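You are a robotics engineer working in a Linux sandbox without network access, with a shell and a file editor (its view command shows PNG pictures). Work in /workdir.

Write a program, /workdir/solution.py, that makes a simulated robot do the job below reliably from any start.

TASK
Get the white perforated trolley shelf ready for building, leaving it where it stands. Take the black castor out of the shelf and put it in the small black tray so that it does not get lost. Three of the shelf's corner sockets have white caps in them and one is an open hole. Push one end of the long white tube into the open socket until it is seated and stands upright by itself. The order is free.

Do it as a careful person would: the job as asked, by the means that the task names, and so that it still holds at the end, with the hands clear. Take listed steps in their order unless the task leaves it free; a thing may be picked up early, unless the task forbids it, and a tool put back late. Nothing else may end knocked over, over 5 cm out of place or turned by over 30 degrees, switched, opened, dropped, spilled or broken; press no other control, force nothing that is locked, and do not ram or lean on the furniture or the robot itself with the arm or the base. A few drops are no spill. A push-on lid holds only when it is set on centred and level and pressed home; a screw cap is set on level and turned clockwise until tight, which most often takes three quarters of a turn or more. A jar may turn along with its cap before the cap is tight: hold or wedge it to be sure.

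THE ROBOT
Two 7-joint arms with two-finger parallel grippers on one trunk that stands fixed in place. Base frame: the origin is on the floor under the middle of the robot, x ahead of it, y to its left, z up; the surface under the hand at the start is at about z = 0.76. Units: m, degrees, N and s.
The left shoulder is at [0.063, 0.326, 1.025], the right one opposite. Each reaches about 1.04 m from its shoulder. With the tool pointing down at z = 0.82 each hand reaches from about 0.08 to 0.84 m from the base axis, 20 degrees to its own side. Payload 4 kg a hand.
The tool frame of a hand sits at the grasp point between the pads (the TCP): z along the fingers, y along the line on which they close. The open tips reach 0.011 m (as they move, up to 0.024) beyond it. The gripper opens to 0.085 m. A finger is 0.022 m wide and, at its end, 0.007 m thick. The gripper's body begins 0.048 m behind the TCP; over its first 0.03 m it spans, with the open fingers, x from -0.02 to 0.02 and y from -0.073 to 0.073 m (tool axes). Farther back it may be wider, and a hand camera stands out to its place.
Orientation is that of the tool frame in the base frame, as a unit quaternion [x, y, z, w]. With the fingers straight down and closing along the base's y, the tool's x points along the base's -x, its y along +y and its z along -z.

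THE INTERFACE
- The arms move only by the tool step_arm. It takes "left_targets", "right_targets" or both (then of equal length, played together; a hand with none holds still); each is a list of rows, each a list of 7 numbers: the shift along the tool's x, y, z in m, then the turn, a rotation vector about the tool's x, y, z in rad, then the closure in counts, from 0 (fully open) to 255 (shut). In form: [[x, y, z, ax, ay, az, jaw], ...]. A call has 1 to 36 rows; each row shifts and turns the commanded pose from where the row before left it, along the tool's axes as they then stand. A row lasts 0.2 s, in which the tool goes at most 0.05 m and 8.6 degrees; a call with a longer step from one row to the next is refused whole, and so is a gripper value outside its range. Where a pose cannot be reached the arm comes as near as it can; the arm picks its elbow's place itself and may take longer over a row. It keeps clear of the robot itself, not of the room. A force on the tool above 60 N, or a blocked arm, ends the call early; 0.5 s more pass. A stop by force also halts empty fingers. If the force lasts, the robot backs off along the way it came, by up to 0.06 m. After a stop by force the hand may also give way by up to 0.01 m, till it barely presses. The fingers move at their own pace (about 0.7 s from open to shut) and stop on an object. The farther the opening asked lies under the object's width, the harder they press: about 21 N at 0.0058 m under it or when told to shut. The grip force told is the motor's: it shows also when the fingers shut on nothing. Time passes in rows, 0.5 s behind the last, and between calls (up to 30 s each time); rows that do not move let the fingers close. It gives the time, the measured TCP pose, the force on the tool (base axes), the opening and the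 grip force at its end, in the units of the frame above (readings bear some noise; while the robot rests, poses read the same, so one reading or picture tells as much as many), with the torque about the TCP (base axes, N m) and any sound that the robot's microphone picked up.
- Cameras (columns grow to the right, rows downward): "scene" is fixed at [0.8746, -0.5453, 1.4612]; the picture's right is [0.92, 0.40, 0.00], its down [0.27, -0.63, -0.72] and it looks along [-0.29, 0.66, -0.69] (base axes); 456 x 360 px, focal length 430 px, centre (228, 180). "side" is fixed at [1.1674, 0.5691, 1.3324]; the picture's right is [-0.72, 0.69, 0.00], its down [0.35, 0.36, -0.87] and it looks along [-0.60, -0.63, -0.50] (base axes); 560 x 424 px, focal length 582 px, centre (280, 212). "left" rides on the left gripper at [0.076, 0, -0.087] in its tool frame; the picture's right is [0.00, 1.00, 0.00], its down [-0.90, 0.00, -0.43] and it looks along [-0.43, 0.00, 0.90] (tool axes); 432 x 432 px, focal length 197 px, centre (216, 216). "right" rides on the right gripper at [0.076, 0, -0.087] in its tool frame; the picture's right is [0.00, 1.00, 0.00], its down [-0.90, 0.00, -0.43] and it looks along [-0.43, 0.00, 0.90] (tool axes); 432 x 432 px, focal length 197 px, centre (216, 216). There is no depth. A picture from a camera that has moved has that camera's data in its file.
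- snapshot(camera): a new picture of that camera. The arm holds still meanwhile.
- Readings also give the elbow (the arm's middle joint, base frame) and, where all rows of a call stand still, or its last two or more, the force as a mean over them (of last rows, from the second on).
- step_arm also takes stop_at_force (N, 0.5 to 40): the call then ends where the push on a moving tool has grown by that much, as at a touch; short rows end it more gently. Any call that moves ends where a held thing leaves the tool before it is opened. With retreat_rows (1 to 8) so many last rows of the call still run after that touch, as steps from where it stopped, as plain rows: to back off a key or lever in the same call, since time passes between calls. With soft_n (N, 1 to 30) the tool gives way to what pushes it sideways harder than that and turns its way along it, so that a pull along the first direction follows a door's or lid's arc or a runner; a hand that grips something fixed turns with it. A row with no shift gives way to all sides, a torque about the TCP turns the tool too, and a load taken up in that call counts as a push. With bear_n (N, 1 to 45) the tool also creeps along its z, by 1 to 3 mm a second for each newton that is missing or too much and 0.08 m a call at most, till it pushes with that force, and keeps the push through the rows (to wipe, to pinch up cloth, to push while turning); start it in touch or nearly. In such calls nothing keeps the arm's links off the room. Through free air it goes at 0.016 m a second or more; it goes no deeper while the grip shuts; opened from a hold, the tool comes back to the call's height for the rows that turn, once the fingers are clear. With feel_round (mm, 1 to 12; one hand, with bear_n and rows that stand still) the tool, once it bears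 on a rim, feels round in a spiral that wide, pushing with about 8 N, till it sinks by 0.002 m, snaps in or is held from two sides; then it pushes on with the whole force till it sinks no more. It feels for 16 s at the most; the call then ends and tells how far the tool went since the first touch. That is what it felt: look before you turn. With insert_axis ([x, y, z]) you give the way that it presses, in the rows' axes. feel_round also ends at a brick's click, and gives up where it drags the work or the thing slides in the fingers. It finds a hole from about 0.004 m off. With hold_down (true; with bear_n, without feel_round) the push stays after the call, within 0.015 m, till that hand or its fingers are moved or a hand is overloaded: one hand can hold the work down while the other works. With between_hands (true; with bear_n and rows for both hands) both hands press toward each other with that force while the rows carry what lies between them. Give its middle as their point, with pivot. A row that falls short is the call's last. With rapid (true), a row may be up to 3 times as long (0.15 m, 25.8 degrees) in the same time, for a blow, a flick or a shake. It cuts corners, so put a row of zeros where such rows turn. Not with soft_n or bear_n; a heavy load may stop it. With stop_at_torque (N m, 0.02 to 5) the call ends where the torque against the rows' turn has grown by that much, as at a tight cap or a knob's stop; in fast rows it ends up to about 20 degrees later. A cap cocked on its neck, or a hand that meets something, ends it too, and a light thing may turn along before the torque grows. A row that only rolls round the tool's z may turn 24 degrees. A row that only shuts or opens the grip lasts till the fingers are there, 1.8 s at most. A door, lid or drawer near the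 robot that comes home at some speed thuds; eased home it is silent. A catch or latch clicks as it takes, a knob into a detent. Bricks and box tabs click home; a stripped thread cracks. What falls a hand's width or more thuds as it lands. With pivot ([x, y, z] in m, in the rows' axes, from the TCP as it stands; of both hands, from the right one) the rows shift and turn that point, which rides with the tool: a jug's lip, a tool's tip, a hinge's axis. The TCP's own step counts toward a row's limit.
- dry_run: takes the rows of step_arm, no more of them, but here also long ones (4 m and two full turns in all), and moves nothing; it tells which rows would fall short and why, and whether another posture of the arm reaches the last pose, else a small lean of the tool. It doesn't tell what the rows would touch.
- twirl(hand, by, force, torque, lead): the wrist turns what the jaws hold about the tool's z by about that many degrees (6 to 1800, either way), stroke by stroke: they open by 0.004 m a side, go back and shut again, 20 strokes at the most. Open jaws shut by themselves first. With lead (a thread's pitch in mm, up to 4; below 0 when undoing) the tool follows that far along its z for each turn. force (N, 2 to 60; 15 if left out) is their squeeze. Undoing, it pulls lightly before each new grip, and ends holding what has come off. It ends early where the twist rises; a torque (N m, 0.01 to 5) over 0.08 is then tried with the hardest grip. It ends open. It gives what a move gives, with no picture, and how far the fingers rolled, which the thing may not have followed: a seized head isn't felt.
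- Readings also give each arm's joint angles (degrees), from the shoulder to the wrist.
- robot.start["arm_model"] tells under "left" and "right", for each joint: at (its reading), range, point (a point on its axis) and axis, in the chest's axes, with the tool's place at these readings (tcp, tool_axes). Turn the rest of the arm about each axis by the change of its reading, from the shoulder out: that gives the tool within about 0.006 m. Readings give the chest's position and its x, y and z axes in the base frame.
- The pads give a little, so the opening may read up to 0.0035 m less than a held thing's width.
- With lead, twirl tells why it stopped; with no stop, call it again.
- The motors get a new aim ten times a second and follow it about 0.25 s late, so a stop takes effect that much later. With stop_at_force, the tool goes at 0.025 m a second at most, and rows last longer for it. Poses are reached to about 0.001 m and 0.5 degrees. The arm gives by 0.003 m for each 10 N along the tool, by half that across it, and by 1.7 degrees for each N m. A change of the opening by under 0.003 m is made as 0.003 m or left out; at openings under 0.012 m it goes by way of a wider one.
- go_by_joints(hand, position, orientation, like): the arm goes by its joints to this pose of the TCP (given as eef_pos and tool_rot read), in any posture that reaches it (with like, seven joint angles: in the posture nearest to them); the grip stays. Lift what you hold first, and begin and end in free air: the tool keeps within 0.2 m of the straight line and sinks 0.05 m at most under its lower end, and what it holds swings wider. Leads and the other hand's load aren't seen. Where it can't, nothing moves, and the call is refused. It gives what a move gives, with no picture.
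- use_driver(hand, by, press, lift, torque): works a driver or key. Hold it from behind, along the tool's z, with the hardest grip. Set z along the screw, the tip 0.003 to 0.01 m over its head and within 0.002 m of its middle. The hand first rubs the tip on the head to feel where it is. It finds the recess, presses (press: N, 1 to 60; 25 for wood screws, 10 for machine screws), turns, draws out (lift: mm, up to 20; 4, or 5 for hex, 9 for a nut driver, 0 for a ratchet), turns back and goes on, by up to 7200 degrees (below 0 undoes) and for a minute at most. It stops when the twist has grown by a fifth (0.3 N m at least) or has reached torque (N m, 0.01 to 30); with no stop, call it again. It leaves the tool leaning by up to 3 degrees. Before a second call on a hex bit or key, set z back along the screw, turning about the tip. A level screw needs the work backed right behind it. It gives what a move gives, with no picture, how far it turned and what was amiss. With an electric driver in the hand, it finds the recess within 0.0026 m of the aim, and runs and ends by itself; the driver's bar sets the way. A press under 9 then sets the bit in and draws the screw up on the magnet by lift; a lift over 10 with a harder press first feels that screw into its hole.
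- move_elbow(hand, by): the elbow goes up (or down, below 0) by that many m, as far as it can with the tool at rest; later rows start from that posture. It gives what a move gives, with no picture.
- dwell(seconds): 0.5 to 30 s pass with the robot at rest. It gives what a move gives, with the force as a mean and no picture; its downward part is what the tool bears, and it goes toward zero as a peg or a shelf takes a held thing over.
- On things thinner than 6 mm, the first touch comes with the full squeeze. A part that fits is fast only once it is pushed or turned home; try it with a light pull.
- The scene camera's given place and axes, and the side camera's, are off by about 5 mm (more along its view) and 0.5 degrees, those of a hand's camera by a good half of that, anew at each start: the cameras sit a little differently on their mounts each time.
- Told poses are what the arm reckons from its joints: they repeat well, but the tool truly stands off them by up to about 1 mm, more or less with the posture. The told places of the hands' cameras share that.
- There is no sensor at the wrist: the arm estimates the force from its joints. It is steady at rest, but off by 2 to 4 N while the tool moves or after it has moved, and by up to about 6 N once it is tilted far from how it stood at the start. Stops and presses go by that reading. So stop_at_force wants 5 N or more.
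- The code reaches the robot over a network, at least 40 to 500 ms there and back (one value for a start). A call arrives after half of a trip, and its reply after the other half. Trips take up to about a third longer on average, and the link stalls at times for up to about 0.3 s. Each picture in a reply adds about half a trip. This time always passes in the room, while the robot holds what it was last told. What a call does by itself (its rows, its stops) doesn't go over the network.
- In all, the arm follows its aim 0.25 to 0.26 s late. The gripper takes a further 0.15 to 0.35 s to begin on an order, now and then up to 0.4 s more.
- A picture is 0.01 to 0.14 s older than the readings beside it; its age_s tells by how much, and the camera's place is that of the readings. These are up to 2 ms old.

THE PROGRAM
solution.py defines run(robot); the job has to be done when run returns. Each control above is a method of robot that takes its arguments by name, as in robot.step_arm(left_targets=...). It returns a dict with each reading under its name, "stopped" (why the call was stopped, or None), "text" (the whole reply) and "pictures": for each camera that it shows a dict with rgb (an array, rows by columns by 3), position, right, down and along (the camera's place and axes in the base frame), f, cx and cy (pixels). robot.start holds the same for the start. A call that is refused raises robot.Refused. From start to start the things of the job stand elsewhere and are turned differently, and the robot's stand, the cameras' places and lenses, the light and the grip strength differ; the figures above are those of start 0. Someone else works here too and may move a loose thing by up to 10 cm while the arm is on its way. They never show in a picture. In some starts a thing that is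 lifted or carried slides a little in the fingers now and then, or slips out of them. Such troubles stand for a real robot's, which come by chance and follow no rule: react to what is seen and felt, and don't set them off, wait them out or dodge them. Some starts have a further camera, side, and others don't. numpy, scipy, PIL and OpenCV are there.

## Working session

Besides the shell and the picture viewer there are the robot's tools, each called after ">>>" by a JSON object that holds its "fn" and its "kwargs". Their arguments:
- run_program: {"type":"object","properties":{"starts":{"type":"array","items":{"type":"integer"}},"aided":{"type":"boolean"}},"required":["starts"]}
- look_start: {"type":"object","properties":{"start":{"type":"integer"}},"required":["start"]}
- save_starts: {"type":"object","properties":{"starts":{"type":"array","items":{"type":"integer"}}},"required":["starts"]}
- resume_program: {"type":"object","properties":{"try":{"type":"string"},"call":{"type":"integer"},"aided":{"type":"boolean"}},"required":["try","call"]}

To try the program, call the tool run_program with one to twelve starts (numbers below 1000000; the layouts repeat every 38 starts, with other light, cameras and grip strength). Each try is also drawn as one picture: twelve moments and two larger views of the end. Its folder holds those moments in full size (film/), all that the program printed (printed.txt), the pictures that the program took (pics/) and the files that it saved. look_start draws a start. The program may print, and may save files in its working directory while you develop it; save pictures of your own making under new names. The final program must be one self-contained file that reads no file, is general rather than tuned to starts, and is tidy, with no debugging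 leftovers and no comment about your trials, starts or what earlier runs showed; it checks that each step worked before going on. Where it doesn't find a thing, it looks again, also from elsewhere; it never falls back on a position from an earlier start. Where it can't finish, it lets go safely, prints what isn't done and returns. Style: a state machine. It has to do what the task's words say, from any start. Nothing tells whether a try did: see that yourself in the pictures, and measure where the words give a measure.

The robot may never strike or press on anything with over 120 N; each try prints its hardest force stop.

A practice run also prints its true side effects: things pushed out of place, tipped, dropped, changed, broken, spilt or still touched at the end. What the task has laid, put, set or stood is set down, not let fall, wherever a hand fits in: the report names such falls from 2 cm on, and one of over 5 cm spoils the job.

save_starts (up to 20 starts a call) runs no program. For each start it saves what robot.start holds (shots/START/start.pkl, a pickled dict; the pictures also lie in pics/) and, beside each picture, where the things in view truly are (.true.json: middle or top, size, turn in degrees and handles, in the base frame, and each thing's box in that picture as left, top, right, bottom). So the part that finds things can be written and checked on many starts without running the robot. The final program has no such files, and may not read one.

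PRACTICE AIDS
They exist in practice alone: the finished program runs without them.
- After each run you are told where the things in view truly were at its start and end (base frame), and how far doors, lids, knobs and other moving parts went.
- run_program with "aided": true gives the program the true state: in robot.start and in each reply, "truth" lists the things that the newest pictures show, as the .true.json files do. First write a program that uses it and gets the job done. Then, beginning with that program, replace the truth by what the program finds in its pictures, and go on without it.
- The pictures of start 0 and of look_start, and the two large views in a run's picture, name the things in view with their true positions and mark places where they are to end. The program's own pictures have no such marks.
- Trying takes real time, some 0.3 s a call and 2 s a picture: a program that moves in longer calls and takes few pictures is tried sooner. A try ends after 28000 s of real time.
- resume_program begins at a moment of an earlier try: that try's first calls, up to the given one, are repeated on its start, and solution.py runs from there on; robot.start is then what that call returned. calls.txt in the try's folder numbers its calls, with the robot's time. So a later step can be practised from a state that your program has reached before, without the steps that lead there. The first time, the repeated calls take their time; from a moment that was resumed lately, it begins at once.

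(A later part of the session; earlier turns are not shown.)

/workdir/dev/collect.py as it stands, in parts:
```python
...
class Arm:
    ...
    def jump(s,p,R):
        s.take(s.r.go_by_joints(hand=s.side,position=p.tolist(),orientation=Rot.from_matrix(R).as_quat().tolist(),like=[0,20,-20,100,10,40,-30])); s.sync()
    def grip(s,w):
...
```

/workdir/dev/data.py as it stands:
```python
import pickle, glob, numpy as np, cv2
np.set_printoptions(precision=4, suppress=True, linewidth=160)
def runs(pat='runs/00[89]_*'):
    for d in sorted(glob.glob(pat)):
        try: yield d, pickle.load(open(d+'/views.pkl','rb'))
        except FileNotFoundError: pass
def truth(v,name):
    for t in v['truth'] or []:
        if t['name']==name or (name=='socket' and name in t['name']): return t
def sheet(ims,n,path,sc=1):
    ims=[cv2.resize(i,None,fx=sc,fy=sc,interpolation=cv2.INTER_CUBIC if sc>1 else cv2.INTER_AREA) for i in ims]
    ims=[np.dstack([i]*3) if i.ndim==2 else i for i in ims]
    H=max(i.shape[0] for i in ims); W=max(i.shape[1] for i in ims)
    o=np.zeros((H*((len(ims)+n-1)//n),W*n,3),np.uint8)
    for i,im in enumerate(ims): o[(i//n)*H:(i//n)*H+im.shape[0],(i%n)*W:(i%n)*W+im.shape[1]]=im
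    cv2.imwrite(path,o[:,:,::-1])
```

View /workdir/dev/g.png

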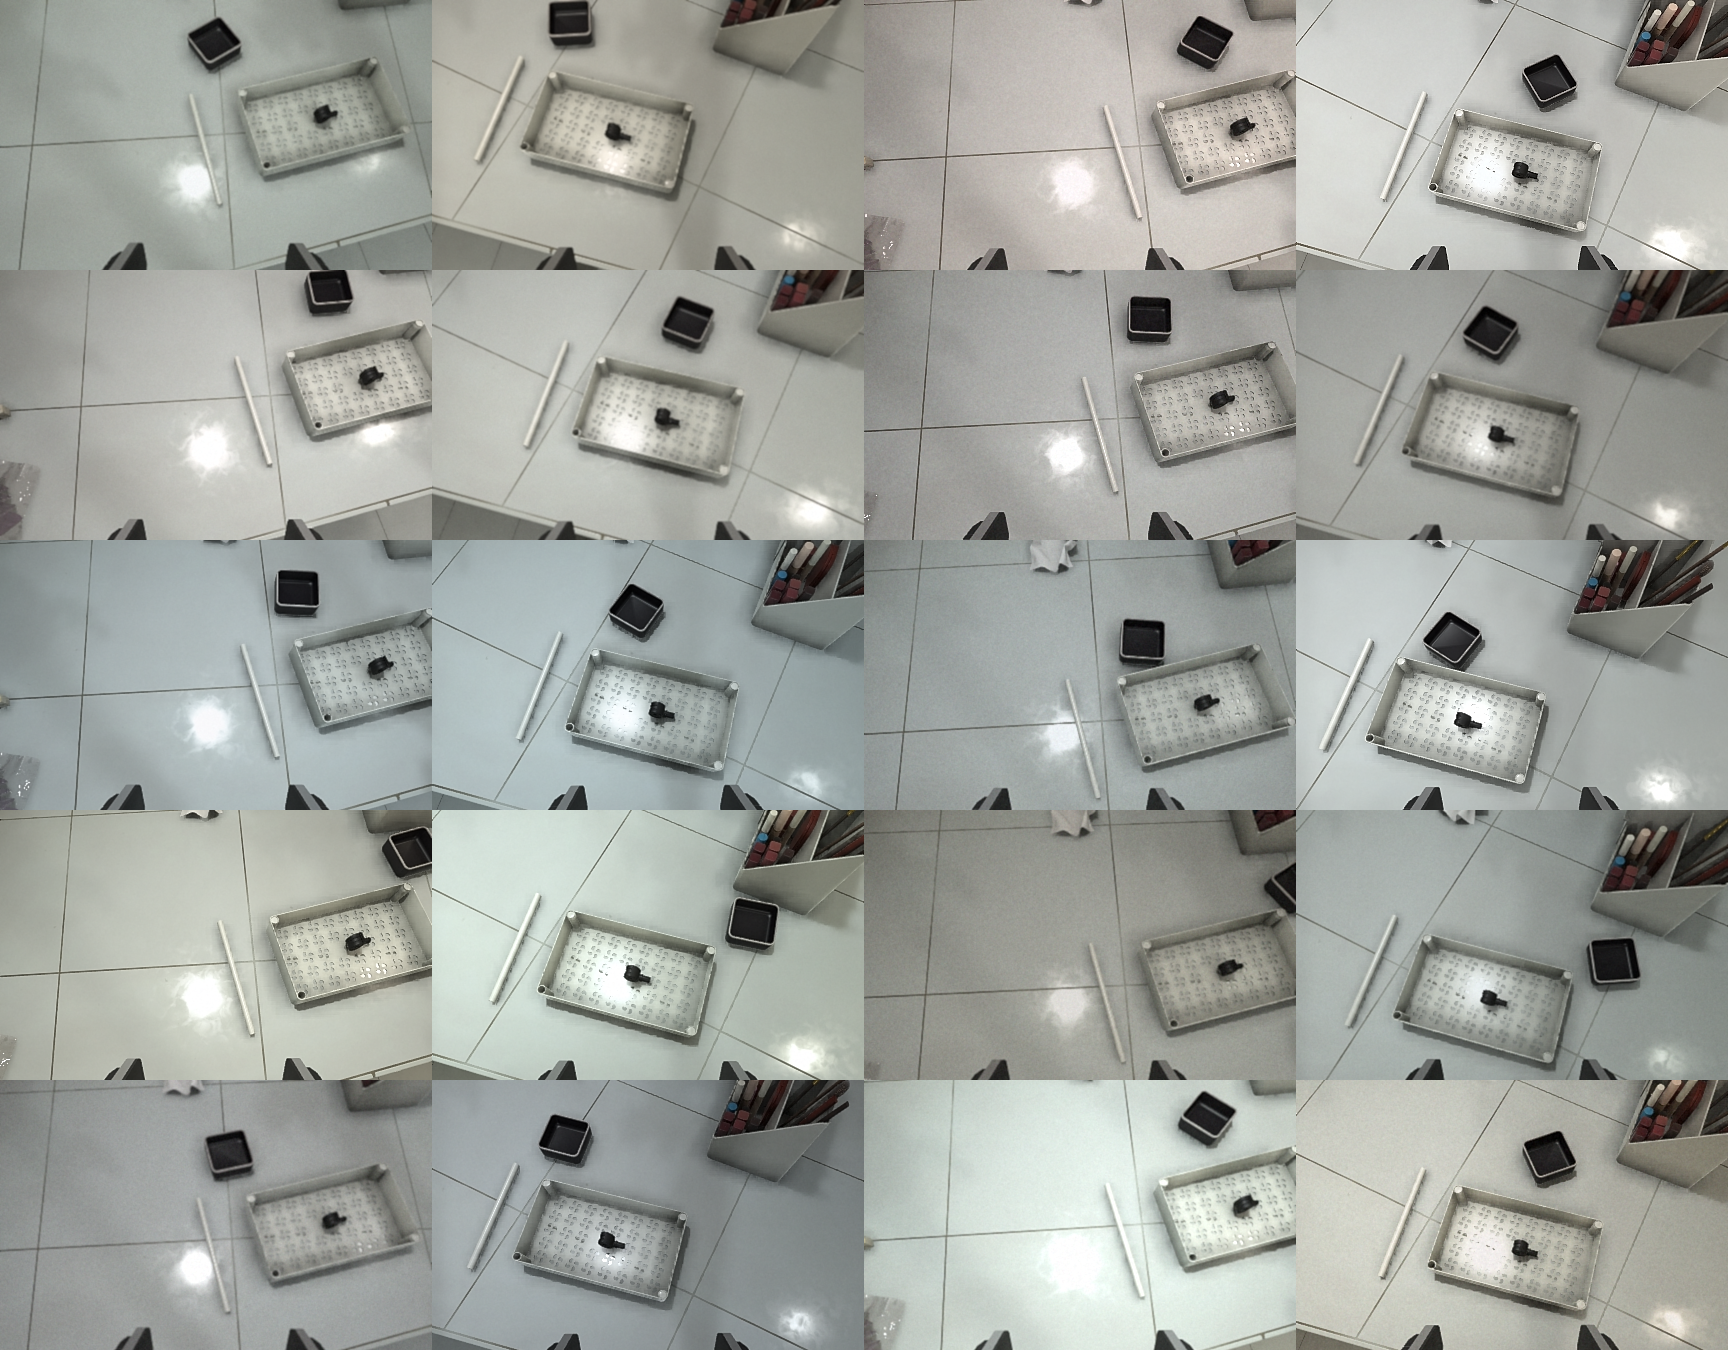

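```bash
cd /workdir; python3 - <<'E'
import sys; sys.path.insert(0,'dev')
from data import *
ims=[]
for d,V in runs():
    if d[-2:] in ('43','69'): continue
    H=[v for v in V if v['tag']=='hover'][2:]
    ims+=[H[0]['pic']['rgb'][40:260,166:266][::-1,::-1],H[1]['pic']['rgb'][20:240,166:266]]
sheet(ims,10,'dev/g.png',1.9)
E
```

```text
(no output)
```

View /workdir/dev/g.png

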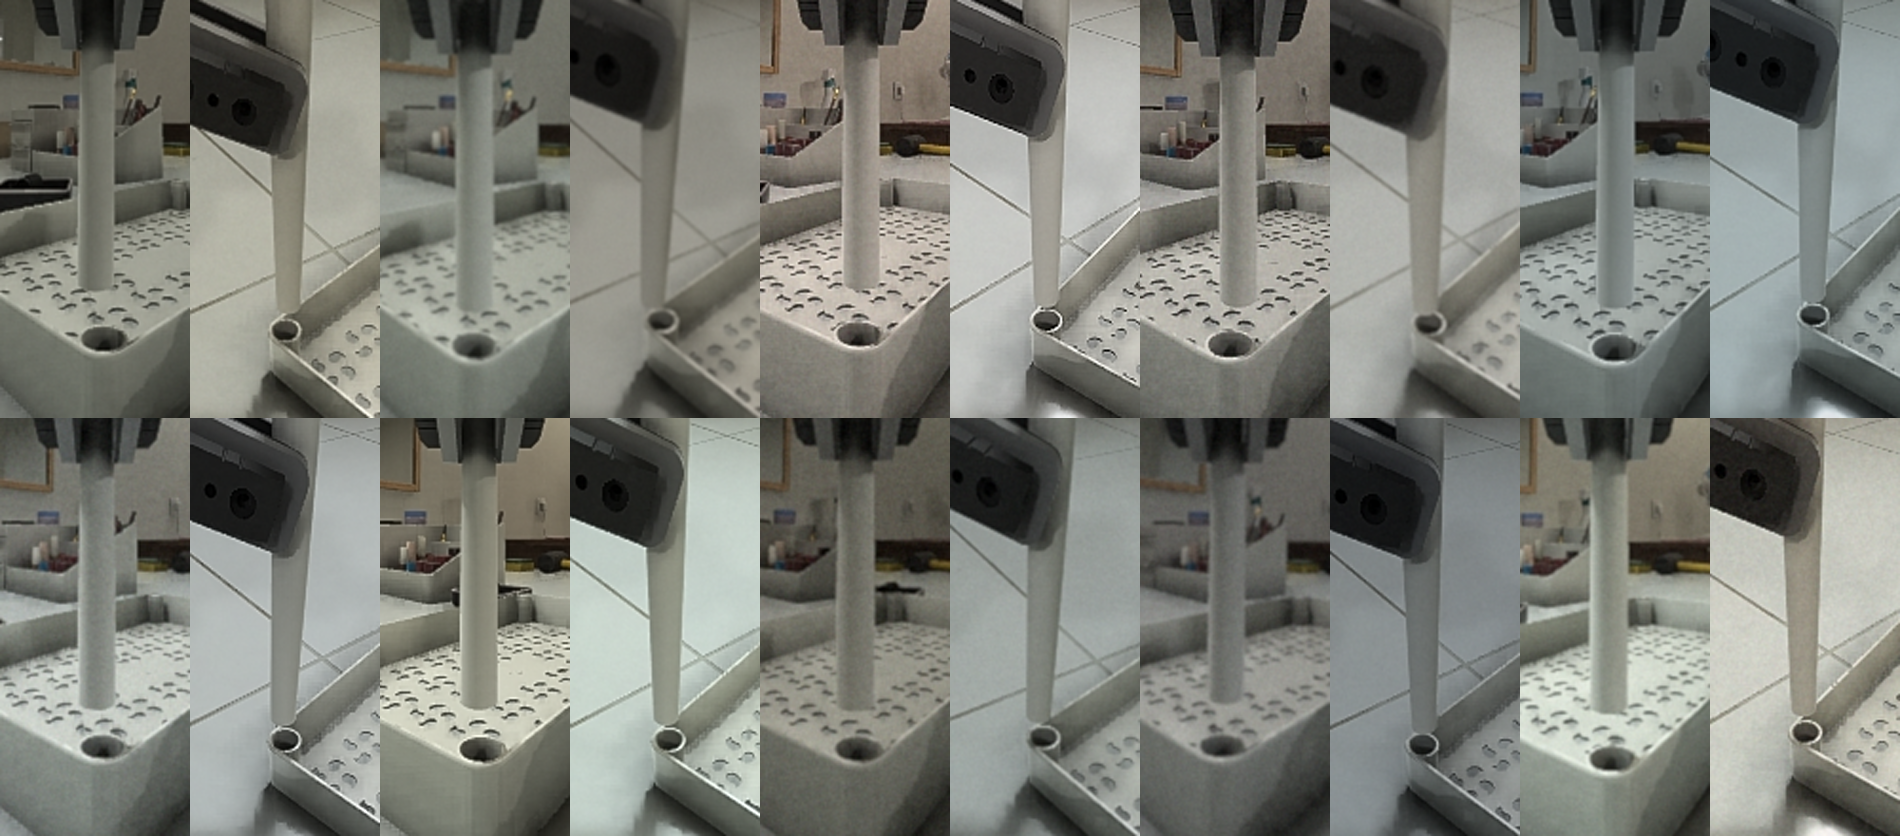

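```bash
cd /workdir; cat > dev/vision.py <<'E'
import enum
import itertools
from dataclasses import dataclass

import cv2
import numpy as np
from scipy import ndimage
from scipy.spatial.transform import Rotation

# ----------------------------------------------------------------------------
# Sizes of the things (m). Heights that matter are felt for again before use.
# ----------------------------------------------------------------------------
TABLE_Z = 0.76
RIM_Z = TABLE_Z + 0.034                  # top of the shelf's walls and sockets
SHELF_HALF = np.array([0.148, 0.0875])   # middle of the rim, along and across
SOCKET_HALF = np.array([0.140, 0.079])
SOCKET_RADIUS = 0.007
SOCKET_DEPTH = 0.016
TUBE_RADIUS = 0.006
TUBE_LENGTH = 0.245
TRAY_HALF = 0.046
TRAY_MID_Z = TABLE_Z + 0.012
WHEEL_Z = TABLE_Z + 0.019                # the castor's axle when it lies
STEM_Z = TABLE_Z + 0.011
WORK_CENTRE = np.array([0.72, 0.0, 0.0])  # the part of the table that is searched
WORK_HALF = 0.52

UP = np.array([0.0, 0.0, 1.0])


def unit(v):
    return v / np.linalg.norm(v)


def heading(degrees):
    a = np.radians(degrees)
    return np.array([np.cos(a), np.sin(a), 0.0])


def azimuth(v):
    return float(np.degrees(np.arctan2(v[1], v[0])))


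def wrap(degrees):
    return (degrees + 180.0) % 360.0 - 180.0


def at_height(point, z):
    return np.array([point[0], point[1], z])


def apart(a, b):
    """Distance between two points as seen from above."""
    return float(np.hypot(a[0] - b[0], a[1] - b[1]))


def span(half, step):
    n = int(round(half / step))
    return np.arange(-n, n + 1) * step


# ----------------------------------------------------------------------------
# Seeing
# ----------------------------------------------------------------------------
class View:
    """One picture as log brightness; what the robot's hands cover is NaN."""

    FINGER_ROW = 14    # rows under a hand camera's centre where the fingers begin

    def __init__(self, picture, on_hand=False, hidden=()):
        self.origin = np.asarray(picture["position"], float)
        self.axes = np.array([picture["right"], picture["down"], picture["along"]], float)
        self.f = picture["f"]
        self.centre = np.array([picture["cx"], picture["cy"]]) - 0.5
        grey = np.asarray(picture["rgb"], np.float32).mean(axis=2)
        self.tone = np.log(grey + 8.0)
        covered = np.zeros(grey.shape, np.uint8)
        if on_hand:
            covered[int(picture["cy"]) + self.FINGER_ROW:] = 1
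        for point, radius in hidden:
            pixel, depth = self.project(point)
            if depth > radius:
                cv2.circle(covered, tuple(int(c) for c in pixel), int(self.f * radius / depth), 1, -1)
        self.tone[covered > 0] = np.nan

    def project(self, points):
        local = (np.asarray(points) - self.origin) @ self.axes.T
        depth = np.maximum(local[..., 2:], 1e-3)
        return self.centre + self.f * local[..., :2] / depth, local[..., 2]

    def sample(self, points):
        pixels, _ = self.project(points)
        values = ndimage.map_coordinates(self.tone, [pixels[..., 1].ravel(), pixels[..., 0].ravel()],
                                         order=1, cval=np.nan)
        return values.reshape(pixels.shape[:-1])

    def slide_to(self, point, z):
        """The point at height z that lies on the same line of sight."""
        ray = point - self.origin
        return self.origin + ray * (z - self.origin[2]) / ray[2]


class Plan:
    """A view redrawn on a level square: rows run along x, columns along y."""

    def __init__(self, view, centre, z, half, step):
        self.step = step
        self.centre = at_height(centre, z)
        ticks = span(half, step)
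        self.points = self.centre + np.stack(np.meshgrid(ticks, ticks, [0.0], indexing="ij"), -1)[:, :, 0]
        self.tone = view.sample(self.points)
        self.seen = np.isfinite(self.tone)

    def turned(self, image, yaw):
        """The image with its rows running along the heading yaw."""
        middle = (image.shape[0] - 1) / 2
        warp = cv2.getRotationMatrix2D((middle, middle), -yaw, 1.0)
        return cv2.warpAffine(image, warp, image.shape, borderValue=np.nan)

    def place(self, index, yaw=0.0):
        along, across = (np.array(index) - (self.tone.shape[0] - 1) / 2) * self.step
        return self.centre + along * heading(yaw) + across * heading(yaw + 90)

    def darkness(self):
        """From 0 on the light table or shelf to 1 on a black thing."""
        light = np.percentile(self.tone[self.seen], 70) if self.seen.any() else 0.0
        return np.clip((light - self.tone - 0.6) / 0.5, 0.0, 1.0)


def shifted(image, by, axis):
    """image[i + by] along an axis."""
    return np.roll(image, -int(round(by)), axis)


def box_mean(image, rows, columns):
    size = (int(round(columns)) | 1, int(round(rows)) | 1)
    return cv2.blur(np.nan_to_num(image).astype(np.float32), size, borderType=cv2.BORDER_CONSTANT)


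def peak(score):
    return np.unravel_index(np.argmax(score), score.shape)


def ridge(image, gap, axis):
    """Near 1 on a light line between darker sides that lie gap pixels off."""
    sides = np.maximum(shifted(image, gap, axis), shifted(image, -gap, axis))
    return np.tanh((image - sides) / 0.06)


@dataclass
class Shelf:
    centre: np.ndarray
    yaw: float
    score: float

    def corners(self):
        return [self.centre + a * SOCKET_HALF[0] * heading(self.yaw) + b * SOCKET_HALF[1] * heading(self.yaw + 90)
                for a in (-1, 1) for b in (-1, 1)]

    def outside(self, points):
        """How far points lie outside the rim; below 0 inside it."""
        axes = np.array([heading(self.yaw), heading(self.yaw + 90)])
        return (np.abs((points - self.centre) @ axes.T) - SHELF_HALF).max(axis=-1)


def find_shelf(view):
    """The shelf's rim: a light rectangle of known size."""
    plan = Plan(view, WORK_CENTRE, RIM_Z, WORK_HALF, 0.002)
    long, short = SHELF_HALF / plan.step

    def fit(yaw):
        image = plan.turned(plan.tone, yaw)
        sides = []
        for axis, offset, size in ((1, short, (1.8 * long, 1)), (0, long, (1, 1.8 * short))):
            line = 2 * image - shifted(image, 2, axis) - shifted(image, -2, axis)
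            line = ndimage.maximum_filter1d(box_mean(np.tanh(line / 0.12), *size), 2, axis)
            sides += [shifted(line, offset, axis), shifted(line, -offset, axis)]
        score = (sum(sides) / 4 + np.minimum.reduce(sides)) / 2
        index = peak(score)
        return Shelf(plan.place(index, yaw), yaw, float(score[index]))

    rough = max(map(fit, np.arange(0.0, 180.0, 2.0)), key=lambda s: s.score)
    best = max(map(fit, rough.yaw + span(1.5, 0.5)), key=lambda s: s.score)
    return best


def find_hole(view, guess, reach):
    """Middle of a socket's mouth within reach of guess, and how clearly it shows."""
    step = 0.00025
    plan = Plan(view, guess, RIM_Z, reach + 0.010, step)
    slopes = np.gradient(cv2.GaussianBlur(plan.tone, (0, 0), 1.5))
    angles = np.arange(0, 360, 10)
    score = np.zeros(plan.tone.shape)
    for outward in map(heading, angles):
        rise = np.nan_to_num(np.tanh((slopes[0] * outward[0] + slopes[1] * outward[1]) / 0.05))
        offset = outward * (SOCKET_RADIUS - 0.0003) / step
        score += shifted(shifted(rise, offset[0], 0), offset[1], 1) / len(angles)
    score[np.linalg.norm(plan.points - plan.centre, axis=-1) > reach] = -1.0
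    index = peak(cv2.GaussianBlur(score, (0, 0), 1.0))
    return plan.place(index), float(score[index])


def hole_darkness(view, point):
    """How much darker the darkest spot near a corner is than the ring round it."""
    plan = Plan(view, point, RIM_Z, 0.02, 0.001)
    if not plan.seen.all():
        return None
    inner, outer = box_mean(plan.tone, 9, 9), box_mean(plan.tone, 21, 21)
    contrast = (outer - inner) * 441 / (441 - 81)
    return float(contrast[14:27, 14:27].max())


def find_tray(view, around=WORK_CENTRE, half=WORK_HALF):
    """The tray: a black square of known size on light ground."""
    plan = Plan(view, around, TRAY_MID_Z, half, 0.003)
    dark = plan.darkness()
    best = (-1.0, None, None)
    for yaw in np.arange(0.0, 90.0, 6.0):
        image = plan.turned(dark, yaw)
        sums = []
        for extra in (0.0, 0.006, 0.018):
            size = int(round(2 * (TRAY_HALF + extra) / plan.step)) | 1
            sums.append([box_mean(i, size, size) * size ** 2 for i in (image, np.isfinite(image))])
        (inside, inside_seen), gap, outer = sums
        full = (2 * TRAY_HALF / plan.step) ** 2
        score = inside / np.maximum(inside_seen, 0.6 * full) - (outer[0] - gap[0]) / np.maximum(outer[1] - gap[1], 0.3 * full)
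        index = peak(cv2.GaussianBlur(score, (0, 0), 1.5))
        if score[index] > best[0]:
            best = (float(score[index]), plan.place(index, yaw), yaw)
    return best


@dataclass
class Castor:
    wheel: np.ndarray
    stem: float     # heading from the wheel to the stem


def find_castors(view, around=WORK_CENTRE, half=WORK_HALF):
    """Black blobs of the castor's size: a thick wheel with a thin stem."""
    plan = Plan(view, around, WHEEL_Z, half, 0.001)
    blobs = ndimage.binary_closing(np.nan_to_num(plan.darkness()) > 0.5, iterations=2)
    labels, _ = ndimage.label(blobs)
    disc = cv2.getStructuringElement(cv2.MORPH_ELLIPSE, (19, 19))
    found = []
    for number, box in enumerate(ndimage.find_objects(labels), 1):
        box = tuple(slice(max(s.start - 6, 0), s.stop + 6) for s in box)
        blob = ndimage.binary_fill_holes(labels[box] == number)
        if not 700 < blob.sum() < 2800 or max(blob.shape) > 95:
            continue
        if not plan.seen[box][ndimage.binary_dilation(blob, iterations=3)].all():
            continue
        thick = cv2.morphologyEx(blob.astype(np.uint8), cv2.MORPH_OPEN, disc) > 0
        if thick.sum() < 500:
            continue
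        points = plan.points[box]
        wheel = points[thick].mean(axis=0)
        thin, count = ndimage.label(blob & ~ndimage.binary_dilation(thick, iterations=2))
        if count == 0:
            continue
        stem = thin == 1 + np.argmax(np.bincount(thin.ravel())[1:])
        tip = view.slide_to(points[stem].mean(axis=0), STEM_Z)
        found.append((Castor(wheel, azimuth(tip - wheel)), blob.sum(), thick.sum(), stem.sum()))
    return found


@dataclass
class Tube:
    centre: np.ndarray
    axis: np.ndarray
    score: float


def find_tube(view, shelf=None, around=WORK_CENTRE, half=WORK_HALF):
    """A lying tube: a light bar of known length with darker edges."""
    plan = Plan(view, around, TABLE_Z + TUBE_RADIUS, half, 0.002)
    tone = plan.tone.copy()
    length = TUBE_LENGTH / plan.step

    def fit(yaw):
        image = plan.turned(tone, yaw)
        unseen = ~np.isfinite(image)
        image = box_mean(image, 5, 1)
        image[box_mean(unseen, 5, 1) > 0] = np.nan
        middle = (image + shifted(image, 1, 1) + shifted(image, -1, 1)) / 3
        left, right = (np.minimum(shifted(image, 3 * s, 1), shifted(image, 4 * s, 1)) for s in (-1, 1))
        bar = np.clip(np.tanh((middle - np.maximum(left, right)) / 0.06), -0.2, 1.0)
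        beyond = box_mean(np.maximum(bar, 0), 21, 1)
        score = box_mean(bar, length, 1) - 0.3 * (shifted(beyond, length / 2 + 13, 0) + shifted(beyond, -length / 2 - 13, 0))
        index = peak(score)
        return Tube(plan.place(index, yaw), heading(yaw), float(score[index]))

    rough = max(map(fit, np.arange(0.0, 180.0, 1.5)), key=lambda t: t.score)
    return max(map(fit, azimuth(rough.axis) + span(1.0, 0.5)), key=lambda t: t.score)
E
cat > dev/t2.py <<'E'
import sys,time; sys.path.insert(0,'dev')
from data import *; from vision import *
for d,V in runs():
    T={}
    for v in V[:3]:
        for n in ('socket','plastic tube','make-up tray','first castor wheel'):
            t=truth(v,n)
            if t: T[n]=np.array(t.get('centre',t.get('top')))
    for v in V[:3]:
        w=View(v['pic'],v['cam']!='scene'); t0=time.time()
        s=find_shelf(w); t1=time.time()
        c=T['socket']+[0.079,-0.14,0]
        dk=[hole_darkness(w,p) for p in s.corners()]
        tr=find_tray(w); t2=time.time(); ca=find_castors(w); t3=time.time(); tu=find_tube(w); t4=time.time()
        mm=lambda a,b:np.round((a-b)[:2]*1000).astype(int)
        print(d[-2:],v['cam'][0],'shelf',mm(s.centre,c),s.yaw,'%.2f'%s.score,[x and round(x,2) for x in dk],'tray',mm(tr[1],T['make-up tray']),'%.2f'%tr[0],'cast',[(mm(k.wheel,T['first castor wheel']).tolist(),round(k.stem),int(a),int(b),int(e)) for k,a,b,e in ca],'tube',mm(tu.centre,T['plastic tube']),round(azimuth(tu.axis),1),'%.2f'%tu.score)
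print(t1-t0,t2-t1,t3-t2,t4-t3)
E
python3 dev/t2.py
```

```text
24 l shelf [0 4] 90.0 0.79 [0.03, 0.04, 0.0, 1.0] tray [-2  4] 0.69 cast [([0, 2], -90, 1234, 1054, 97)] tube [6 2] 0.0 0.98
24 r shelf [-10  58] 89.5 0.57 [0.02, 0.05, 0.31, 0.31] tray [-5 -4] 0.77 cast [([-6, -8], -90, 1191, 979, 153)] tube [ 0 -6] 0.0 0.98
24 s shelf [4 0] 90.0 0.97 [0.04, 0.01, 0.26, 0.71] tray [ 4 -4] 0.73 cast [([5, -4], -89, 934, 672, 169)] tube [7 0] -0.5 0.99
36 l shelf [ 4 -4] 90.0 0.60 [0.05, 0.02, 0.08, 0.76] tray [10 -4] 0.77 cast [([5, -4], -89, 1193, 1031, 95)] tube [ 9 -2] -0.5 0.95
36 r shelf [2 6] 90.0 0.85 [0.15, 0.05, 0.06, 0.6] tray [33 22] 0.79 cast [([2, 0], -90, 1092, 871, 159)] tube [ 6 10] 0.0 0.99
36 s shelf [ 3 -8] 89.5 0.76 [None, 0.05, 0.07, 0.71] tray [  3 -13] 0.70 cast [([4, -15], -89, 1562, 1255, 213)] tube [ 0 -8] 178.0 0.95
39 l shelf [  0 102] 90.5 0.60 [0.11, 0.12, 0.07, 0.08] tray [ 16 -19] 0.71 cast [([0, -2], -91, 1351, 1193, 58), ([178, 28], 15, 2266, 2162, 29)] tube [ 3 -1] 179.0 0.98
39 r shelf [-4  0] 90.5 0.69 [0.07, None, 0.24, 0.96] tray [-3 -3] 0.83 cast [([-3, -6], -89, 1277, 1021, 143)] tube [ 1 -4] -0.5 0.98
39 s shelf [-13  -4] 90.0 0.95 [0.02, 0.02, 0.02, 0.7] tray [-593  305] 0.62 cast [([-14, -9], -89, 1027, 710, 229)] tube [-15  -5] 179.0 0.98
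43 l shelf [ -3 100] 89.5 0.57 [0.1, 0.1, 0.07, 0.06] tray [ 28 -11] 0.74 cast [([-3, 0], -90, 1392, 1240, 61)] tube [ 4 -2] 178.5 0.97
43 r shelf [-4  2] 90.0 0.87 [0.1, -0.04, 0.01, 0.66] tray [0 2] 0.71 cast [([-6, -6], -86, 1245, 1100, 73)] tube [2 4] 0.0 0.98
43 s shelf [  0 -32] 90.0 0.59 [0.16, 0.1, 0.25, 0.23] tray [3 4] 0.70 cast [([2, -2], -90, 1246, 931, 226)] tube [-2 14] 0.0 0.93
45 l shelf [ 6 94] 89.5 0.61 [0.07, 0.06, 0.08, 0.1] tray [ 30 -15] 0.74 cast [([7, -5], -91, 1312, 1148, 90)] tube [12 -2] 0.0 0.99
45 r shelf [0 0] 90.0 0.81 [0.16, None, 0.02, 0.62] tray [ 6 -1] 0.79 cast [([0, -6], -91, 983, 757, 161)] tube [3 4] -0.5 0.98
45 s shelf [10 -2] 90.0 0.81 [0.1, 0.05, 0.04, 0.52] tray [ 9 -2] 0.89 cast [([12, -4], -90, 1443, 1240, 122)] tube [-237  -78] 88.5 0.94
46 l shelf [ 3 98] 90.0 0.63 [0.09, 0.09, 0.06, 0.07] tray [ 24 -14] 0.72 cast [([1, -5], -89, 1379, 1232, 49)] tube [ 7 -3] 179.0 0.99
46 r shelf [2 0] 90.5 0.87 [0.03, None, 0.02, 0.78] tray [ 2 -3] 0.81 cast [([-2, -9], -88, 1365, 1157, 102)] tube [2 0] 0.0 0.99
46 s shelf [-2 -2] 89.5 0.78 [0.11, 0.01, 0.04, 0.71] tray [-512 -123] 0.57 cast [([-2, -7], -90, 1170, 927, 172)] tube [-5 -1] 179.0 0.90
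51 l shelf [-2  2] 90.0 0.75 [0.04, None, 0.01, None] tray [-2 -3] 0.81 cast [([-2, 1], -90, 1009, 853, 88)] tube [ 100 -240] 90.0 0.86
51 r shelf [0 4] 90.0 0.73 [0.17, None, 0.09, 0.88] tray [2 2] 0.73 cast [([0, -2], -90, 1044, 770, 189)] tube [3 8] -1.0 0.99
51 s shelf [-10  22] 90.0 0.64 [None, 0.12, 0.12, 0.64] tray [-9 23] 0.73 cast [([-9, 10], -91, 1551, 1312, 158)] tube [-267  215] 89.5 0.99
53 l shelf [0 0] 90.0 0.65 [0.03, None, 0.04, 0.99] tray [-5  7] 0.63 cast [([-1, -1], -90, 1268, 1098, 90)] tube [ 2 -1] -1.0 0.99
53 r shelf [0 1] 89.0 0.87 [0.22, None, 0.05, 0.78] tray [-4 -5] 0.75 cast [([-1, -4], -91, 1151, 897, 185)] tube [5 5] 178.5 0.99
53 s shelf [-10   5] 89.0 0.80 [0.32, 0.22, 0.06, 0.55] tray [ -8 -17] 0.70 cast [] tube [-12  18] 178.5 0.83
54 l shelf [-2 98] 90.0 0.61 [0.05, 0.04, 0.07, None] tray [-7 10] 0.85 cast [([-2, 0], -91, 1039, 927, 60)] tube [ 8 -2] 179.0 0.81
54 r shelf [-2  2] 90.0 0.61 [0.07, None, 0.05, 0.76] tray [ 0 -4] 0.86 cast [([-2, -4], -90, 900, 670, 161)] tube [2 2] 0.0 0.99
54 s shelf [10 -6] 90.0 0.71 [0.03, 0.04, 0.05, 0.41] tray [10 -7] 0.90 cast [([11, -8], -90, 1166, 981, 128)] tube [ 6 -8] 0.0 0.96
56 l shelf [-6  2] 90.0 0.65 [0.03, None, 0.01, 0.72] tray [-5 -5] 0.78 cast [([-5, 1], -91, 990, 835, 89)] tube [ 4 -3] 178.5 0.93
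56 r shelf [-7 -1] 90.5 0.90 [0.08, -0.06, 0.08, 0.77] tray [-8 -2] 0.85 cast [([-7, -5], -90, 1081, 820, 188)] tube [-6  0] 0.0 0.98
56 s shelf [-1  4] 89.5 0.64 [None, 0.11, 0.09, 0.56] tray [1 4] 0.81 cast [([2, -3], -92, 1556, 1322, 157)] tube [-247  -50] 91.5 0.96
58 l shelf [ 3 96] 90.0 0.60 [0.09, None, 0.04, 0.06] tray [ 25 -26] 0.71 cast [([2, -6], -89, 1331, 1197, 43)] tube [ 6 -4] 0.0 0.94
58 r shelf [5 2] 90.0 0.88 [0.03, None, 0.01, 0.91] tray [9 2] 0.74 cast [([0, -6], -86, 1346, 1165, 74)] tube [8 4] 0.0 0.99
58 s shelf [19 -4] 90.0 0.65 [0.02, 0.09, 0.06, 0.5] tray [12 -7] 0.89 cast [([16, -6], -91, 1409, 1234, 113)] tube [11 -7] -1.0 0.93
69 l shelf [  0 104] 89.0 0.61 [0.12, 0.12, 0.06, 0.08] tray [ 0 -2] 0.72 cast [([-5, 4], -85, 1531, 1371, 29)] tube [6 0] 178.5 0.98
69 r shelf [5 0] 90.0 0.51 [0.25, 0.17, 0.2, 0.89] tray [30  2] 0.71 cast [([1, -11], -86, 1513, 1302, 67)] tube [9 2] -1.0 0.99
69 s shelf [ 2 64] 90.5 0.54 [None, 0.06, 0.25, 0.25] tray [-529 -145] 0.52 cast [([-385, 678], 139, 1064, 917, 66), ([0, -10], -88, 1209, 931, 165)] tube [1 0] -1.0 0.97
0.6065495014190674 0.04925203323364258 0.09073925018310547 0.6119105815887451
```

```bash
cd /workdir; python3 - <<'E'
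s=open('dev/vision.py').read()
a=s.index('def ridge('); b=s.index('@dataclass\nclass Shelf')
s=s[:a]+'''def smooth_along(image, pixels, axis):
    """Running mean along one axis; NaN wherever it takes in something unseen."""
    size = (pixels, 1) if axis == 0 else (1, pixels)
    mean = box_mean(image, *size)
    mean[box_mean(~np.isfinite(image), *size) > 1e-3] = np.nan
    return mean


'''+s[b:]
a=s.index('def find_shelf('); b=s.index('def find_hole(')
s=s[:a]+'''def find_shelf(view):
    """The shelf: a light rectangular rim of known size round a perforated floor."""
    plan = Plan(view, WORK_CENTRE, RIM_Z, WORK_HALF, 0.002)
    long, short = SHELF_HALF / plan.step
    speckle = np.abs(cv2.GaussianBlur(plan.tone, (0, 0), 0.8) - cv2.GaussianBlur(plan.tone, (0, 0), 2.0))
    speckle = np.tanh(speckle / (4 * np.nanmedian(speckle) + 0.004)) ** 2

    def fit(yaw):
        image = plan.turned(plan.tone, yaw)
        sides = []
        for axis, offset, size in ((1, short, (1.8 * long, 1)), (0, long, (1, 1.8 * short))):
            streaks = smooth_along(image, 15, 1 - axis)
            line = 2 * streaks - shifted(streaks, 2, axis) - shifted(streaks, -2, axis)
            line = ndimage.maximum_filter1d(box_mean(np.tanh(line / 0.2), *size), 2, axis)
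            sides += [shifted(line, offset, axis), shifted(line, -offset, axis)]
        floor = box_mean(plan.turned(speckle, yaw), 0.4 * long, short)
        floor = np.minimum(shifted(floor, 0.6 * long, 0), shifted(floor, -0.6 * long, 0))
        score = (sum(sides) / 4 + np.minimum.reduce(sides)) / 2 * np.minimum(floor / 0.15, 1.0)
        index = peak(score)
        return Shelf(plan.place(index, yaw), yaw, float(score[index]))

    rough = max(map(fit, np.arange(0.0, 180.0, 2.0)), key=lambda s: s.score)
    return max(map(fit, rough.yaw + span(1.5, 0.5)), key=lambda s: s.score)


'''+s[b:]
a=s.index('def find_tray('); b=s.index('@dataclass\nclass Castor')
s=s[:a]+'''def black_blobs(plan, bridge):
    """The black patches that lie wholly in sight, each as a mask with its points."""
    black = (np.nan_to_num(plan.darkness()) > 0.5).astype(np.uint8)
    labels, _ = ndimage.label(cv2.morphologyEx(black, cv2.MORPH_CLOSE, disc(bridge / plan.step)))
    for number, box in enumerate(ndimage.find_objects(labels), 1):
        box = tuple(slice(max(s.start - 6, 0), s.stop + 6) for s in box)
        blob = ndimage.binary_fill_holes(labels[box] == number)
        if plan.seen[box][ndimage.binary_dilation(blob, iterations=2)].all():
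            yield blob, plan.points[box]


def disc(pixels):
    return cv2.getStructuringElement(cv2.MORPH_ELLIPSE, (int(round(pixels)) | 1,) * 2)


@dataclass
class Tray:
    centre: np.ndarray
    yaw: float
    score: float = 0.0


def tray_match(view, tray):
    """How well the black that is in sight fills the tray's outline (0 to 1), or None."""
    plan = Plan(view, tray.centre, TRAY_MID_Z, 0.09, 0.002)
    half = TRAY_HALF - 0.002
    corners = [view.slide_to(tray.centre + half * (a * heading(tray.yaw) + b * heading(tray.yaw + 90)) + c * UP,
                             TRAY_MID_Z) for a in (-1, 1) for b in (-1, 1) for c in (-0.012, 0.012)]
    outline = np.zeros(plan.tone.shape, np.uint8)
    pixels = (np.array(corners) - plan.points[0, 0])[:, 1::-1] / plan.step
    cv2.fillConvexPoly(outline, cv2.convexHull(np.round(pixels).astype(np.int32)), 1)
    near = (cv2.dilate(outline, disc(0.024 / plan.step)) > 0) & plan.seen
    outline = (outline > 0) & plan.seen
    if outline.sum() * plan.step ** 2 < 0.0008:
        return None
    black = (np.nan_to_num(plan.darkness()) > 0.5).astype(np.uint8)
    black = ndimage.binary_fill_holes(cv2.morphologyEx(black, cv2.MORPH_CLOSE, disc(5))) & near
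    return float((black & outline).sum() / (black | outline).sum())


def find_tray(view):
    """The tray: a black blob with the outline of a flat square box."""
    plan = Plan(view, WORK_CENTRE, TRAY_MID_Z, WORK_HALF, 0.002)
    trays = []
    for blob, points in black_blobs(plan, 0.010):
        if 0.006 < blob.sum() * plan.step ** 2 < 0.018:
            for yaw in np.arange(0.0, 90.0, 7.5):
                tray = Tray(points[blob].mean(axis=0), yaw)
                tray.score = tray_match(view, tray) or 0.0
                trays.append(tray)
    return max(trays, key=lambda t: t.score, default=None)


'''+s[b:]
a=s.index('def find_castors('); b=s.index('@dataclass\nclass Tube')
s=s[:a]+'''def find_castors(view):
    """Black blobs of the castor's size: a thick wheel with a thin stem."""
    plan = Plan(view, WORK_CENTRE, WHEEL_Z, WORK_HALF, 0.001)
    found = []
    for blob, points in black_blobs(plan, 0.004):
        if not 650 < blob.sum() < 2000 or max(blob.shape) > 90:
            continue
        thick = cv2.morphologyEx(blob.astype(np.uint8), cv2.MORPH_OPEN, disc(19)) > 0
        thin, count = ndimage.label(blob & ~ndimage.binary_dilation(thick, iterations=2))
        if thick.sum() < 450 or count == 0:
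            continue
        wheel = points[thick].mean(axis=0)
        stem = points[thin == 1 + np.argmax(np.bincount(thin.ravel())[1:])].mean(axis=0)
        found.append(Castor(wheel, azimuth(view.slide_to(stem, STEM_Z) - wheel)))
    return found


'''+s[b:]
a=s.index('def find_tube(')
s=s[:a]+'''def find_tube(view, shelf, around=WORK_CENTRE, half=WORK_HALF):
    """A lying tube: a light bar of known length with darker edges, alike on both sides."""
    plan = Plan(view, around, TABLE_Z + TUBE_RADIUS, half, 0.002)
    length = TUBE_LENGTH / plan.step
    walls = np.zeros(plan.tone.shape, bool)
    for z in (TABLE_Z, (TABLE_Z + RIM_Z) / 2, RIM_Z):
        scale = (z - view.origin[2]) / (plan.centre[2] - view.origin[2])
        walls |= np.abs(shelf.outside(view.origin + (plan.points - view.origin) * scale)) < 0.007
    walls = walls.astype(np.float32)

    def fit(yaw):
        image = smooth_along(plan.turned(plan.tone, yaw), 7, 0)
        middle = smooth_along(image, 3, 1)
        left, right = (np.minimum(shifted(image, 3 * s, 1), shifted(image, 4 * s, 1)) for s in (-1, 1))
        bar = np.clip(np.tanh((middle - np.maximum(left, right)) / 0.08), -0.2, 1.0)
        beyond = box_mean(np.nan_to_num(np.maximum(bar, 0), nan=0.5), 15, 1)
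        beyond = shifted(beyond, length / 2 + 14, 0) + shifted(beyond, -length / 2 - 14, 0)
        unlike = np.abs(box_mean(np.clip(shifted(middle, 12, 1) - shifted(middle, -12, 1), -0.4, 0.4), length, 1))
        bar *= 1 - plan.turned(walls, yaw)
        score = box_mean(bar, length, 1) - 0.3 * beyond - unlike
        index = peak(score)
        return Tube(plan.place(index, yaw), heading(yaw), float(score[index]))

    rough = max(map(fit, np.arange(0.0, 180.0, 1.5)), key=lambda t: t.score)
    return max(map(fit, azimuth(rough.axis) + span(1.0, 0.5)), key=lambda t: t.score)


class Strip:
    """A view redrawn on a band that lies along a line and faces the camera."""

    STEP_ALONG = 0.001
    STEP_ACROSS = 0.00025

    def __init__(self, view, point, axis, first, last, half):
        self.normal = unit(np.cross(axis, point - view.origin))
        self.along = np.arange(first, last, self.STEP_ALONG)
        self.across = span(half, self.STEP_ACROSS)
        grey = np.exp(view.sample(point + self.along[:, None, None] * axis + self.across[:, None] * self.normal))
        self.grey = grey / np.median(grey[np.isfinite(grey)]) if np.isfinite(grey).any() else grey

    def edge_pairs(self):
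        """How clearly two edges show a tube's width apart, round each place."""
        streaks = smooth_along(self.grey, 5, 0)
        slope = np.nan_to_num(np.abs(shifted(streaks, 2, 1) - shifted(streaks, -2, 1)))
        slope[:, :2] = slope[:, -2:] = 0.0
        edges = np.sqrt(np.minimum(slope, 0.25) / 0.25)
        radius = TUBE_RADIUS / self.STEP_ACROSS
        left, right = shifted(edges, radius, 1), shifted(edges, -radius, 1)
        return (left + right) / 4 + np.minimum(left, right) / 2


def trace_tube(view, point, axis, first, last, slack_first, slack_last):
    """Fit the tube's two edges along a line, each end of which may be off by its slack.

    Returns a point, the axis and the clearness; depth stays that of the given line.
    """
    for slacks, step in (((slack_first, slack_last), 0.0005), ((0.0015, 0.0015), 0.000125)):
        strip = Strip(view, point, axis, first, last, max(slacks) + TUBE_RADIUS + 0.002)
        pairs = strip.edge_pairs()
        share = np.linspace(0, 1, len(strip.along))
        starts, ends = np.meshgrid(span(slacks[0], step), span(slacks[1], step), indexing="ij")
        columns = (starts[..., None] * (1 - share) + ends[..., None] * share - strip.across[0]) / strip.STEP_ACROSS
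        rows = np.broadcast_to(np.arange(len(share)), columns.shape)
        score = ndimage.map_coordinates(pairs, [rows, columns], order=1).mean(axis=-1)
        index = peak(score)
        a = point + first * axis + starts[index] * strip.normal
        b = point + last * axis + ends[index] * strip.normal
        axis = unit(b - a)
        point = a - first * axis
    return point, axis, float(score[index])


def find_tube_end(view, point, axis, nearest, farthest):
    """How far along a traced line the tube ends, and how clearly."""
    strip = Strip(view, point, axis, nearest - 0.02, farthest + 0.02, 0.012)
    sides = strip.edge_pairs()[:, np.abs(strip.across) < 0.0006].max(axis=1)
    core = np.nan_to_num(strip.grey[:, np.abs(strip.across) < 0.0035].mean(axis=1), nan=1.0)
    cut = np.sqrt(np.minimum(np.abs(np.roll(core, 1) - np.roll(core, -1)), 0.25) / 0.25)
    running = ndimage.uniform_filter1d(sides, 15)
    rough = ndimage.uniform_filter1d(cut, 15)
    score = np.roll(running, 10) - np.roll(running, -10) + 0.7 * (cut - np.roll(rough, 11))
    score[(strip.along < nearest) | (strip.along > farthest)] = -1.0
    index = int(np.argmax(score))
    sight = unit(point + strip.along[index] * axis - view.origin) @ axis
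    bulge = 0.9 * TUBE_RADIUS * abs(sight) / np.sqrt(1 - sight ** 2)
    return strip.along[index] - bulge, float(score[index])
'''
open('dev/vision.py','w').write(s)
E
cat > dev/t2.py <<'E'
import sys,time; sys.path.insert(0,'dev')
from data import *; from vision import *
for d,V in runs():
    T={}
    for v in V[:3]:
        for n in ('socket','plastic tube','make-up tray','first castor wheel'):
            t=truth(v,n)
            if t: T[n]=np.array(t.get('centre',t.get('top')))
    for v in V[:3]:
        w=View(v['pic'],v['cam']!='scene'); t0=time.time()
        s=find_shelf(w); t1=time.time()
        c=T['socket']+[0.079,-0.14,0]
        dk=[hole_darkness(w,p) for p in s.corners()]
        tr=find_tray(w); t2=time.time(); ca=find_castors(w); t3=time.time(); tu=find_tube(w,Shelf(c,90,1)); t4=time.time()
        mm=lambda a,b:np.round((a-b)[:2]*1000).astype(int)
        print(d[-2:],v['cam'][0],'shelf',mm(s.centre,c),s.yaw,'%.2f'%s.score,[x and round(x,1) for x in dk],'tray',tr and (mm(tr.centre,T['make-up tray']).tolist(),round(tr.score,2)),'cast',[(mm(k.wheel,T['first castor wheel']).tolist(),round(k.stem)) for k in ca],'tube',mm(tu.centre,T['plastic tube']),round(azimuth(tu.axis),1),'%.2f'%tu.score)
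print(t1-t0,t2-t1,t3-t2,t4-t3)
E
python3 dev/t2.py
```

```text
24 l shelf [0 4] 90.0 0.74 [0.0, 0.0, 0.0, 1.0] tray ([0, 2], 0.88) cast [([0, 2], -90)] tube [6 2] 0.0 0.84
24 r shelf [-10  58] 90.0 0.55 [0.0, 0.1, 0.3, 0.3] tray ([-9, -6], 0.87) cast [([-6, -8], -90)] tube [ 0 -6] 0.0 0.88
24 s shelf [5 2] 89.5 0.97 [0.1, -0.0, 0.1, 0.7] tray ([3, -3], 0.91) cast [([5, -4], -89)] tube [ 7 -2] -1.0 0.98
36 l shelf [ 4 -4] 90.0 0.47 [0.0, 0.0, 0.1, 0.8] tray ([8, -2], 0.8) cast [([5, -4], -89)] tube [ 9 -2] -0.5 0.81
36 r shelf [2 6] 90.0 0.71 [0.2, 0.0, 0.1, 0.6] tray None cast [([2, 0], -90)] tube [ 6 10] 0.0 0.88
36 s shelf [ 1 -8] 89.5 0.67 [None, 0.1, 0.2, 0.7] tray ([5, -16], 0.92) cast [([5, -17], -92)] tube [ 0 -8] 178.0 0.76
39 l shelf [ -1 102] 90.0 0.67 [0.1, 0.1, 0.1, 0.1] tray ([3, -3], 0.91) cast [([0, -2], -91)] tube [16 -1] 178.5 0.84
39 r shelf [-2  0] 90.5 0.65 [0.0, None, 0.1, 1.0] tray ([-6, -3], 0.89) cast [([-3, -6], -89)] tube [ 4 -4] 0.0 0.91
39 s shelf [-13  -4] 90.0 0.95 [0.0, 0.0, 0.0, 0.7] tray ([-15, -4], 0.9) cast [([-14, -9], -90)] tube [-15  -5] 179.0 0.87
43 l shelf [ -2 100] 90.0 0.56 [0.1, 0.1, 0.1, 0.1] tray None cast [([-3, 0], -90)] tube [ 5 -2] 179.0 0.92
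43 r shelf [-2  2] 90.0 0.76 [0.0, 0.0, 0.0, 0.7] tray ([0, 3], 0.86) cast [([-6, -6], -86)] tube [2 2] 0.0 0.91
43 s shelf [  0 -32] 90.0 0.47 [0.2, 0.1, 0.3, 0.2] tray ([3, 3], 0.93) cast [([2, -3], -91)] tube [-3 12] -0.5 0.75
45 l shelf [ 8 95] 89.0 0.59 [0.1, 0.1, 0.1, 0.1] tray ([13, -6], 0.91) cast [([7, -5], -91)] tube [22 -2] 0.0 0.84
45 r shelf [-1  0] 90.5 0.74 [0.2, None, 0.1, 0.6] tray ([6, 0], 0.9) cast [([0, -6], -91)] tube [3 2] -0.5 0.90
45 s shelf [10 -2] 90.0 0.72 [0.1, 0.1, 0.0, 0.5] tray ([10, -2], 0.91) cast [([12, -4], -90)] tube [ 2 -2] 0.0 0.86
46 l shelf [ 1 98] 90.0 0.63 [0.1, 0.1, 0.1, 0.1] tray ([4, -5], 0.9) cast [([1, -5], -89)] tube [17 -3] 179.0 0.88
46 r shelf [1 0] 90.0 0.82 [0.1, None, 0.0, 0.8] tray ([0, -3], 0.89) cast [([-2, -9], -88)] tube [ 4 -2] 0.0 0.93
46 s shelf [-3 -2] 90.0 0.71 [0.1, -0.0, 0.1, 0.7] tray ([-3, -5], 0.89) cast [([-2, -7], -90)] tube [-3 -1] 179.0 0.77
51 l shelf [-2  2] 90.0 0.62 [0.0, None, 0.0, None] tray ([-4, -2], 0.87) cast [([-2, 1], -90)] tube [13  0] -1.0 0.48
51 r shelf [0 4] 90.0 0.70 [0.2, None, 0.1, 0.9] tray ([0, 1], 0.91) cast [([0, -1], -90)] tube [10  6] 0.0 0.88
51 s shelf [-12  22] 90.0 0.67 [None, 0.1, 0.2, 0.6] tray ([-10, 15], 0.92) cast [([-9, 10], -91)] tube [-17  27] 178.5 0.75
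53 l shelf [-2 98] 90.0 0.68 [0.1, 0.1, 0.1, 0.1] tray None cast [([-1, -1], -90)] tube [ 3 -2] -0.5 0.80
53 r shelf [0 1] 89.0 0.83 [0.2, None, 0.0, 0.8] tray ([19, -10], 0.73) cast [([-1, -4], -91)] tube [6 5] 179.0 0.89
53 s shelf [-10   5] 89.0 0.69 [0.3, 0.2, 0.1, 0.6] tray ([-9, -1], 0.87) cast [] tube [  43 -208] 89.5 0.68
54 l shelf [-4 98] 90.0 0.55 [0.1, 0.0, 0.1, None] tray None cast [([-2, 1], -91)] tube [11 -2] 178.5 0.63
54 r shelf [-2  0] 90.0 0.55 [0.0, None, 0.0, 0.8] tray ([-1, -2], 0.87) cast [([-2, -4], -90)] tube [14  0] 0.0 0.81
54 s shelf [10 -6] 90.0 0.61 [0.0, 0.0, 0.1, 0.4] tray ([10, -7], 0.88) cast [([11, -8], -90)] tube [ 7 -7] -0.5 0.93
56 l shelf [-6  2] 90.0 0.51 [0.0, None, 0.0, 0.7] tray ([-4, -5], 0.82) cast [([-5, 1], -91)] tube [ 6 -3] 178.5 0.62
56 r shelf [-7 -1] 90.5 0.84 [0.1, -0.1, 0.1, 0.8] tray ([-10, -2], 0.88) cast [([-7, -5], -89)] tube [-4 -2] 0.0 0.89
56 s shelf [ 0 52] 90.0 0.61 [None, 0.0, 0.1, 0.1] tray ([2, 3], 0.93) cast [([2, -3], -92)] tube [-7  9] -1.0 0.80
58 l shelf [ 3 96] 90.0 0.54 [0.1, None, 0.0, 0.1] tray ([10, -7], 0.91) cast [([2, -6], -89)] tube [16 -4] 0.0 0.79
58 r shelf [3 4] 90.0 0.81 [0.1, None, 0.1, 0.9] tray ([4, -2], 0.88) cast [([0, -6], -86)] tube [10  4] 0.0 0.91
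58 s shelf [19 -4] 90.0 0.54 [0.0, 0.1, 0.1, 0.5] tray ([11, -6], 0.88) cast [([16, -7], -91)] tube [ 9 -7] -1.0 0.87
69 l shelf [ -1 104] 90.0 0.58 [0.1, 0.1, 0.1, 0.1] tray ([0, -1], 0.87) cast [([-5, 4], -86)] tube [5 0] 179.0 0.95
69 r shelf [5 2] 90.0 0.48 [0.2, 0.2, 0.2, 0.9] tray ([10, -2], 0.92) cast [([1, -11], -85)] tube [10  2] 0.0 0.94
69 s shelf [ 3 64] 90.0 0.48 [None, 0.1, 0.3, 0.3] tray ([2, -6], 0.91) cast [([-387, 680], -59), ([0, -10], -88)] tube [3 0] -1.0 0.86
1.5448248386383057 0.05378913879394531 0.17754578590393066 1.4978549480438232
```

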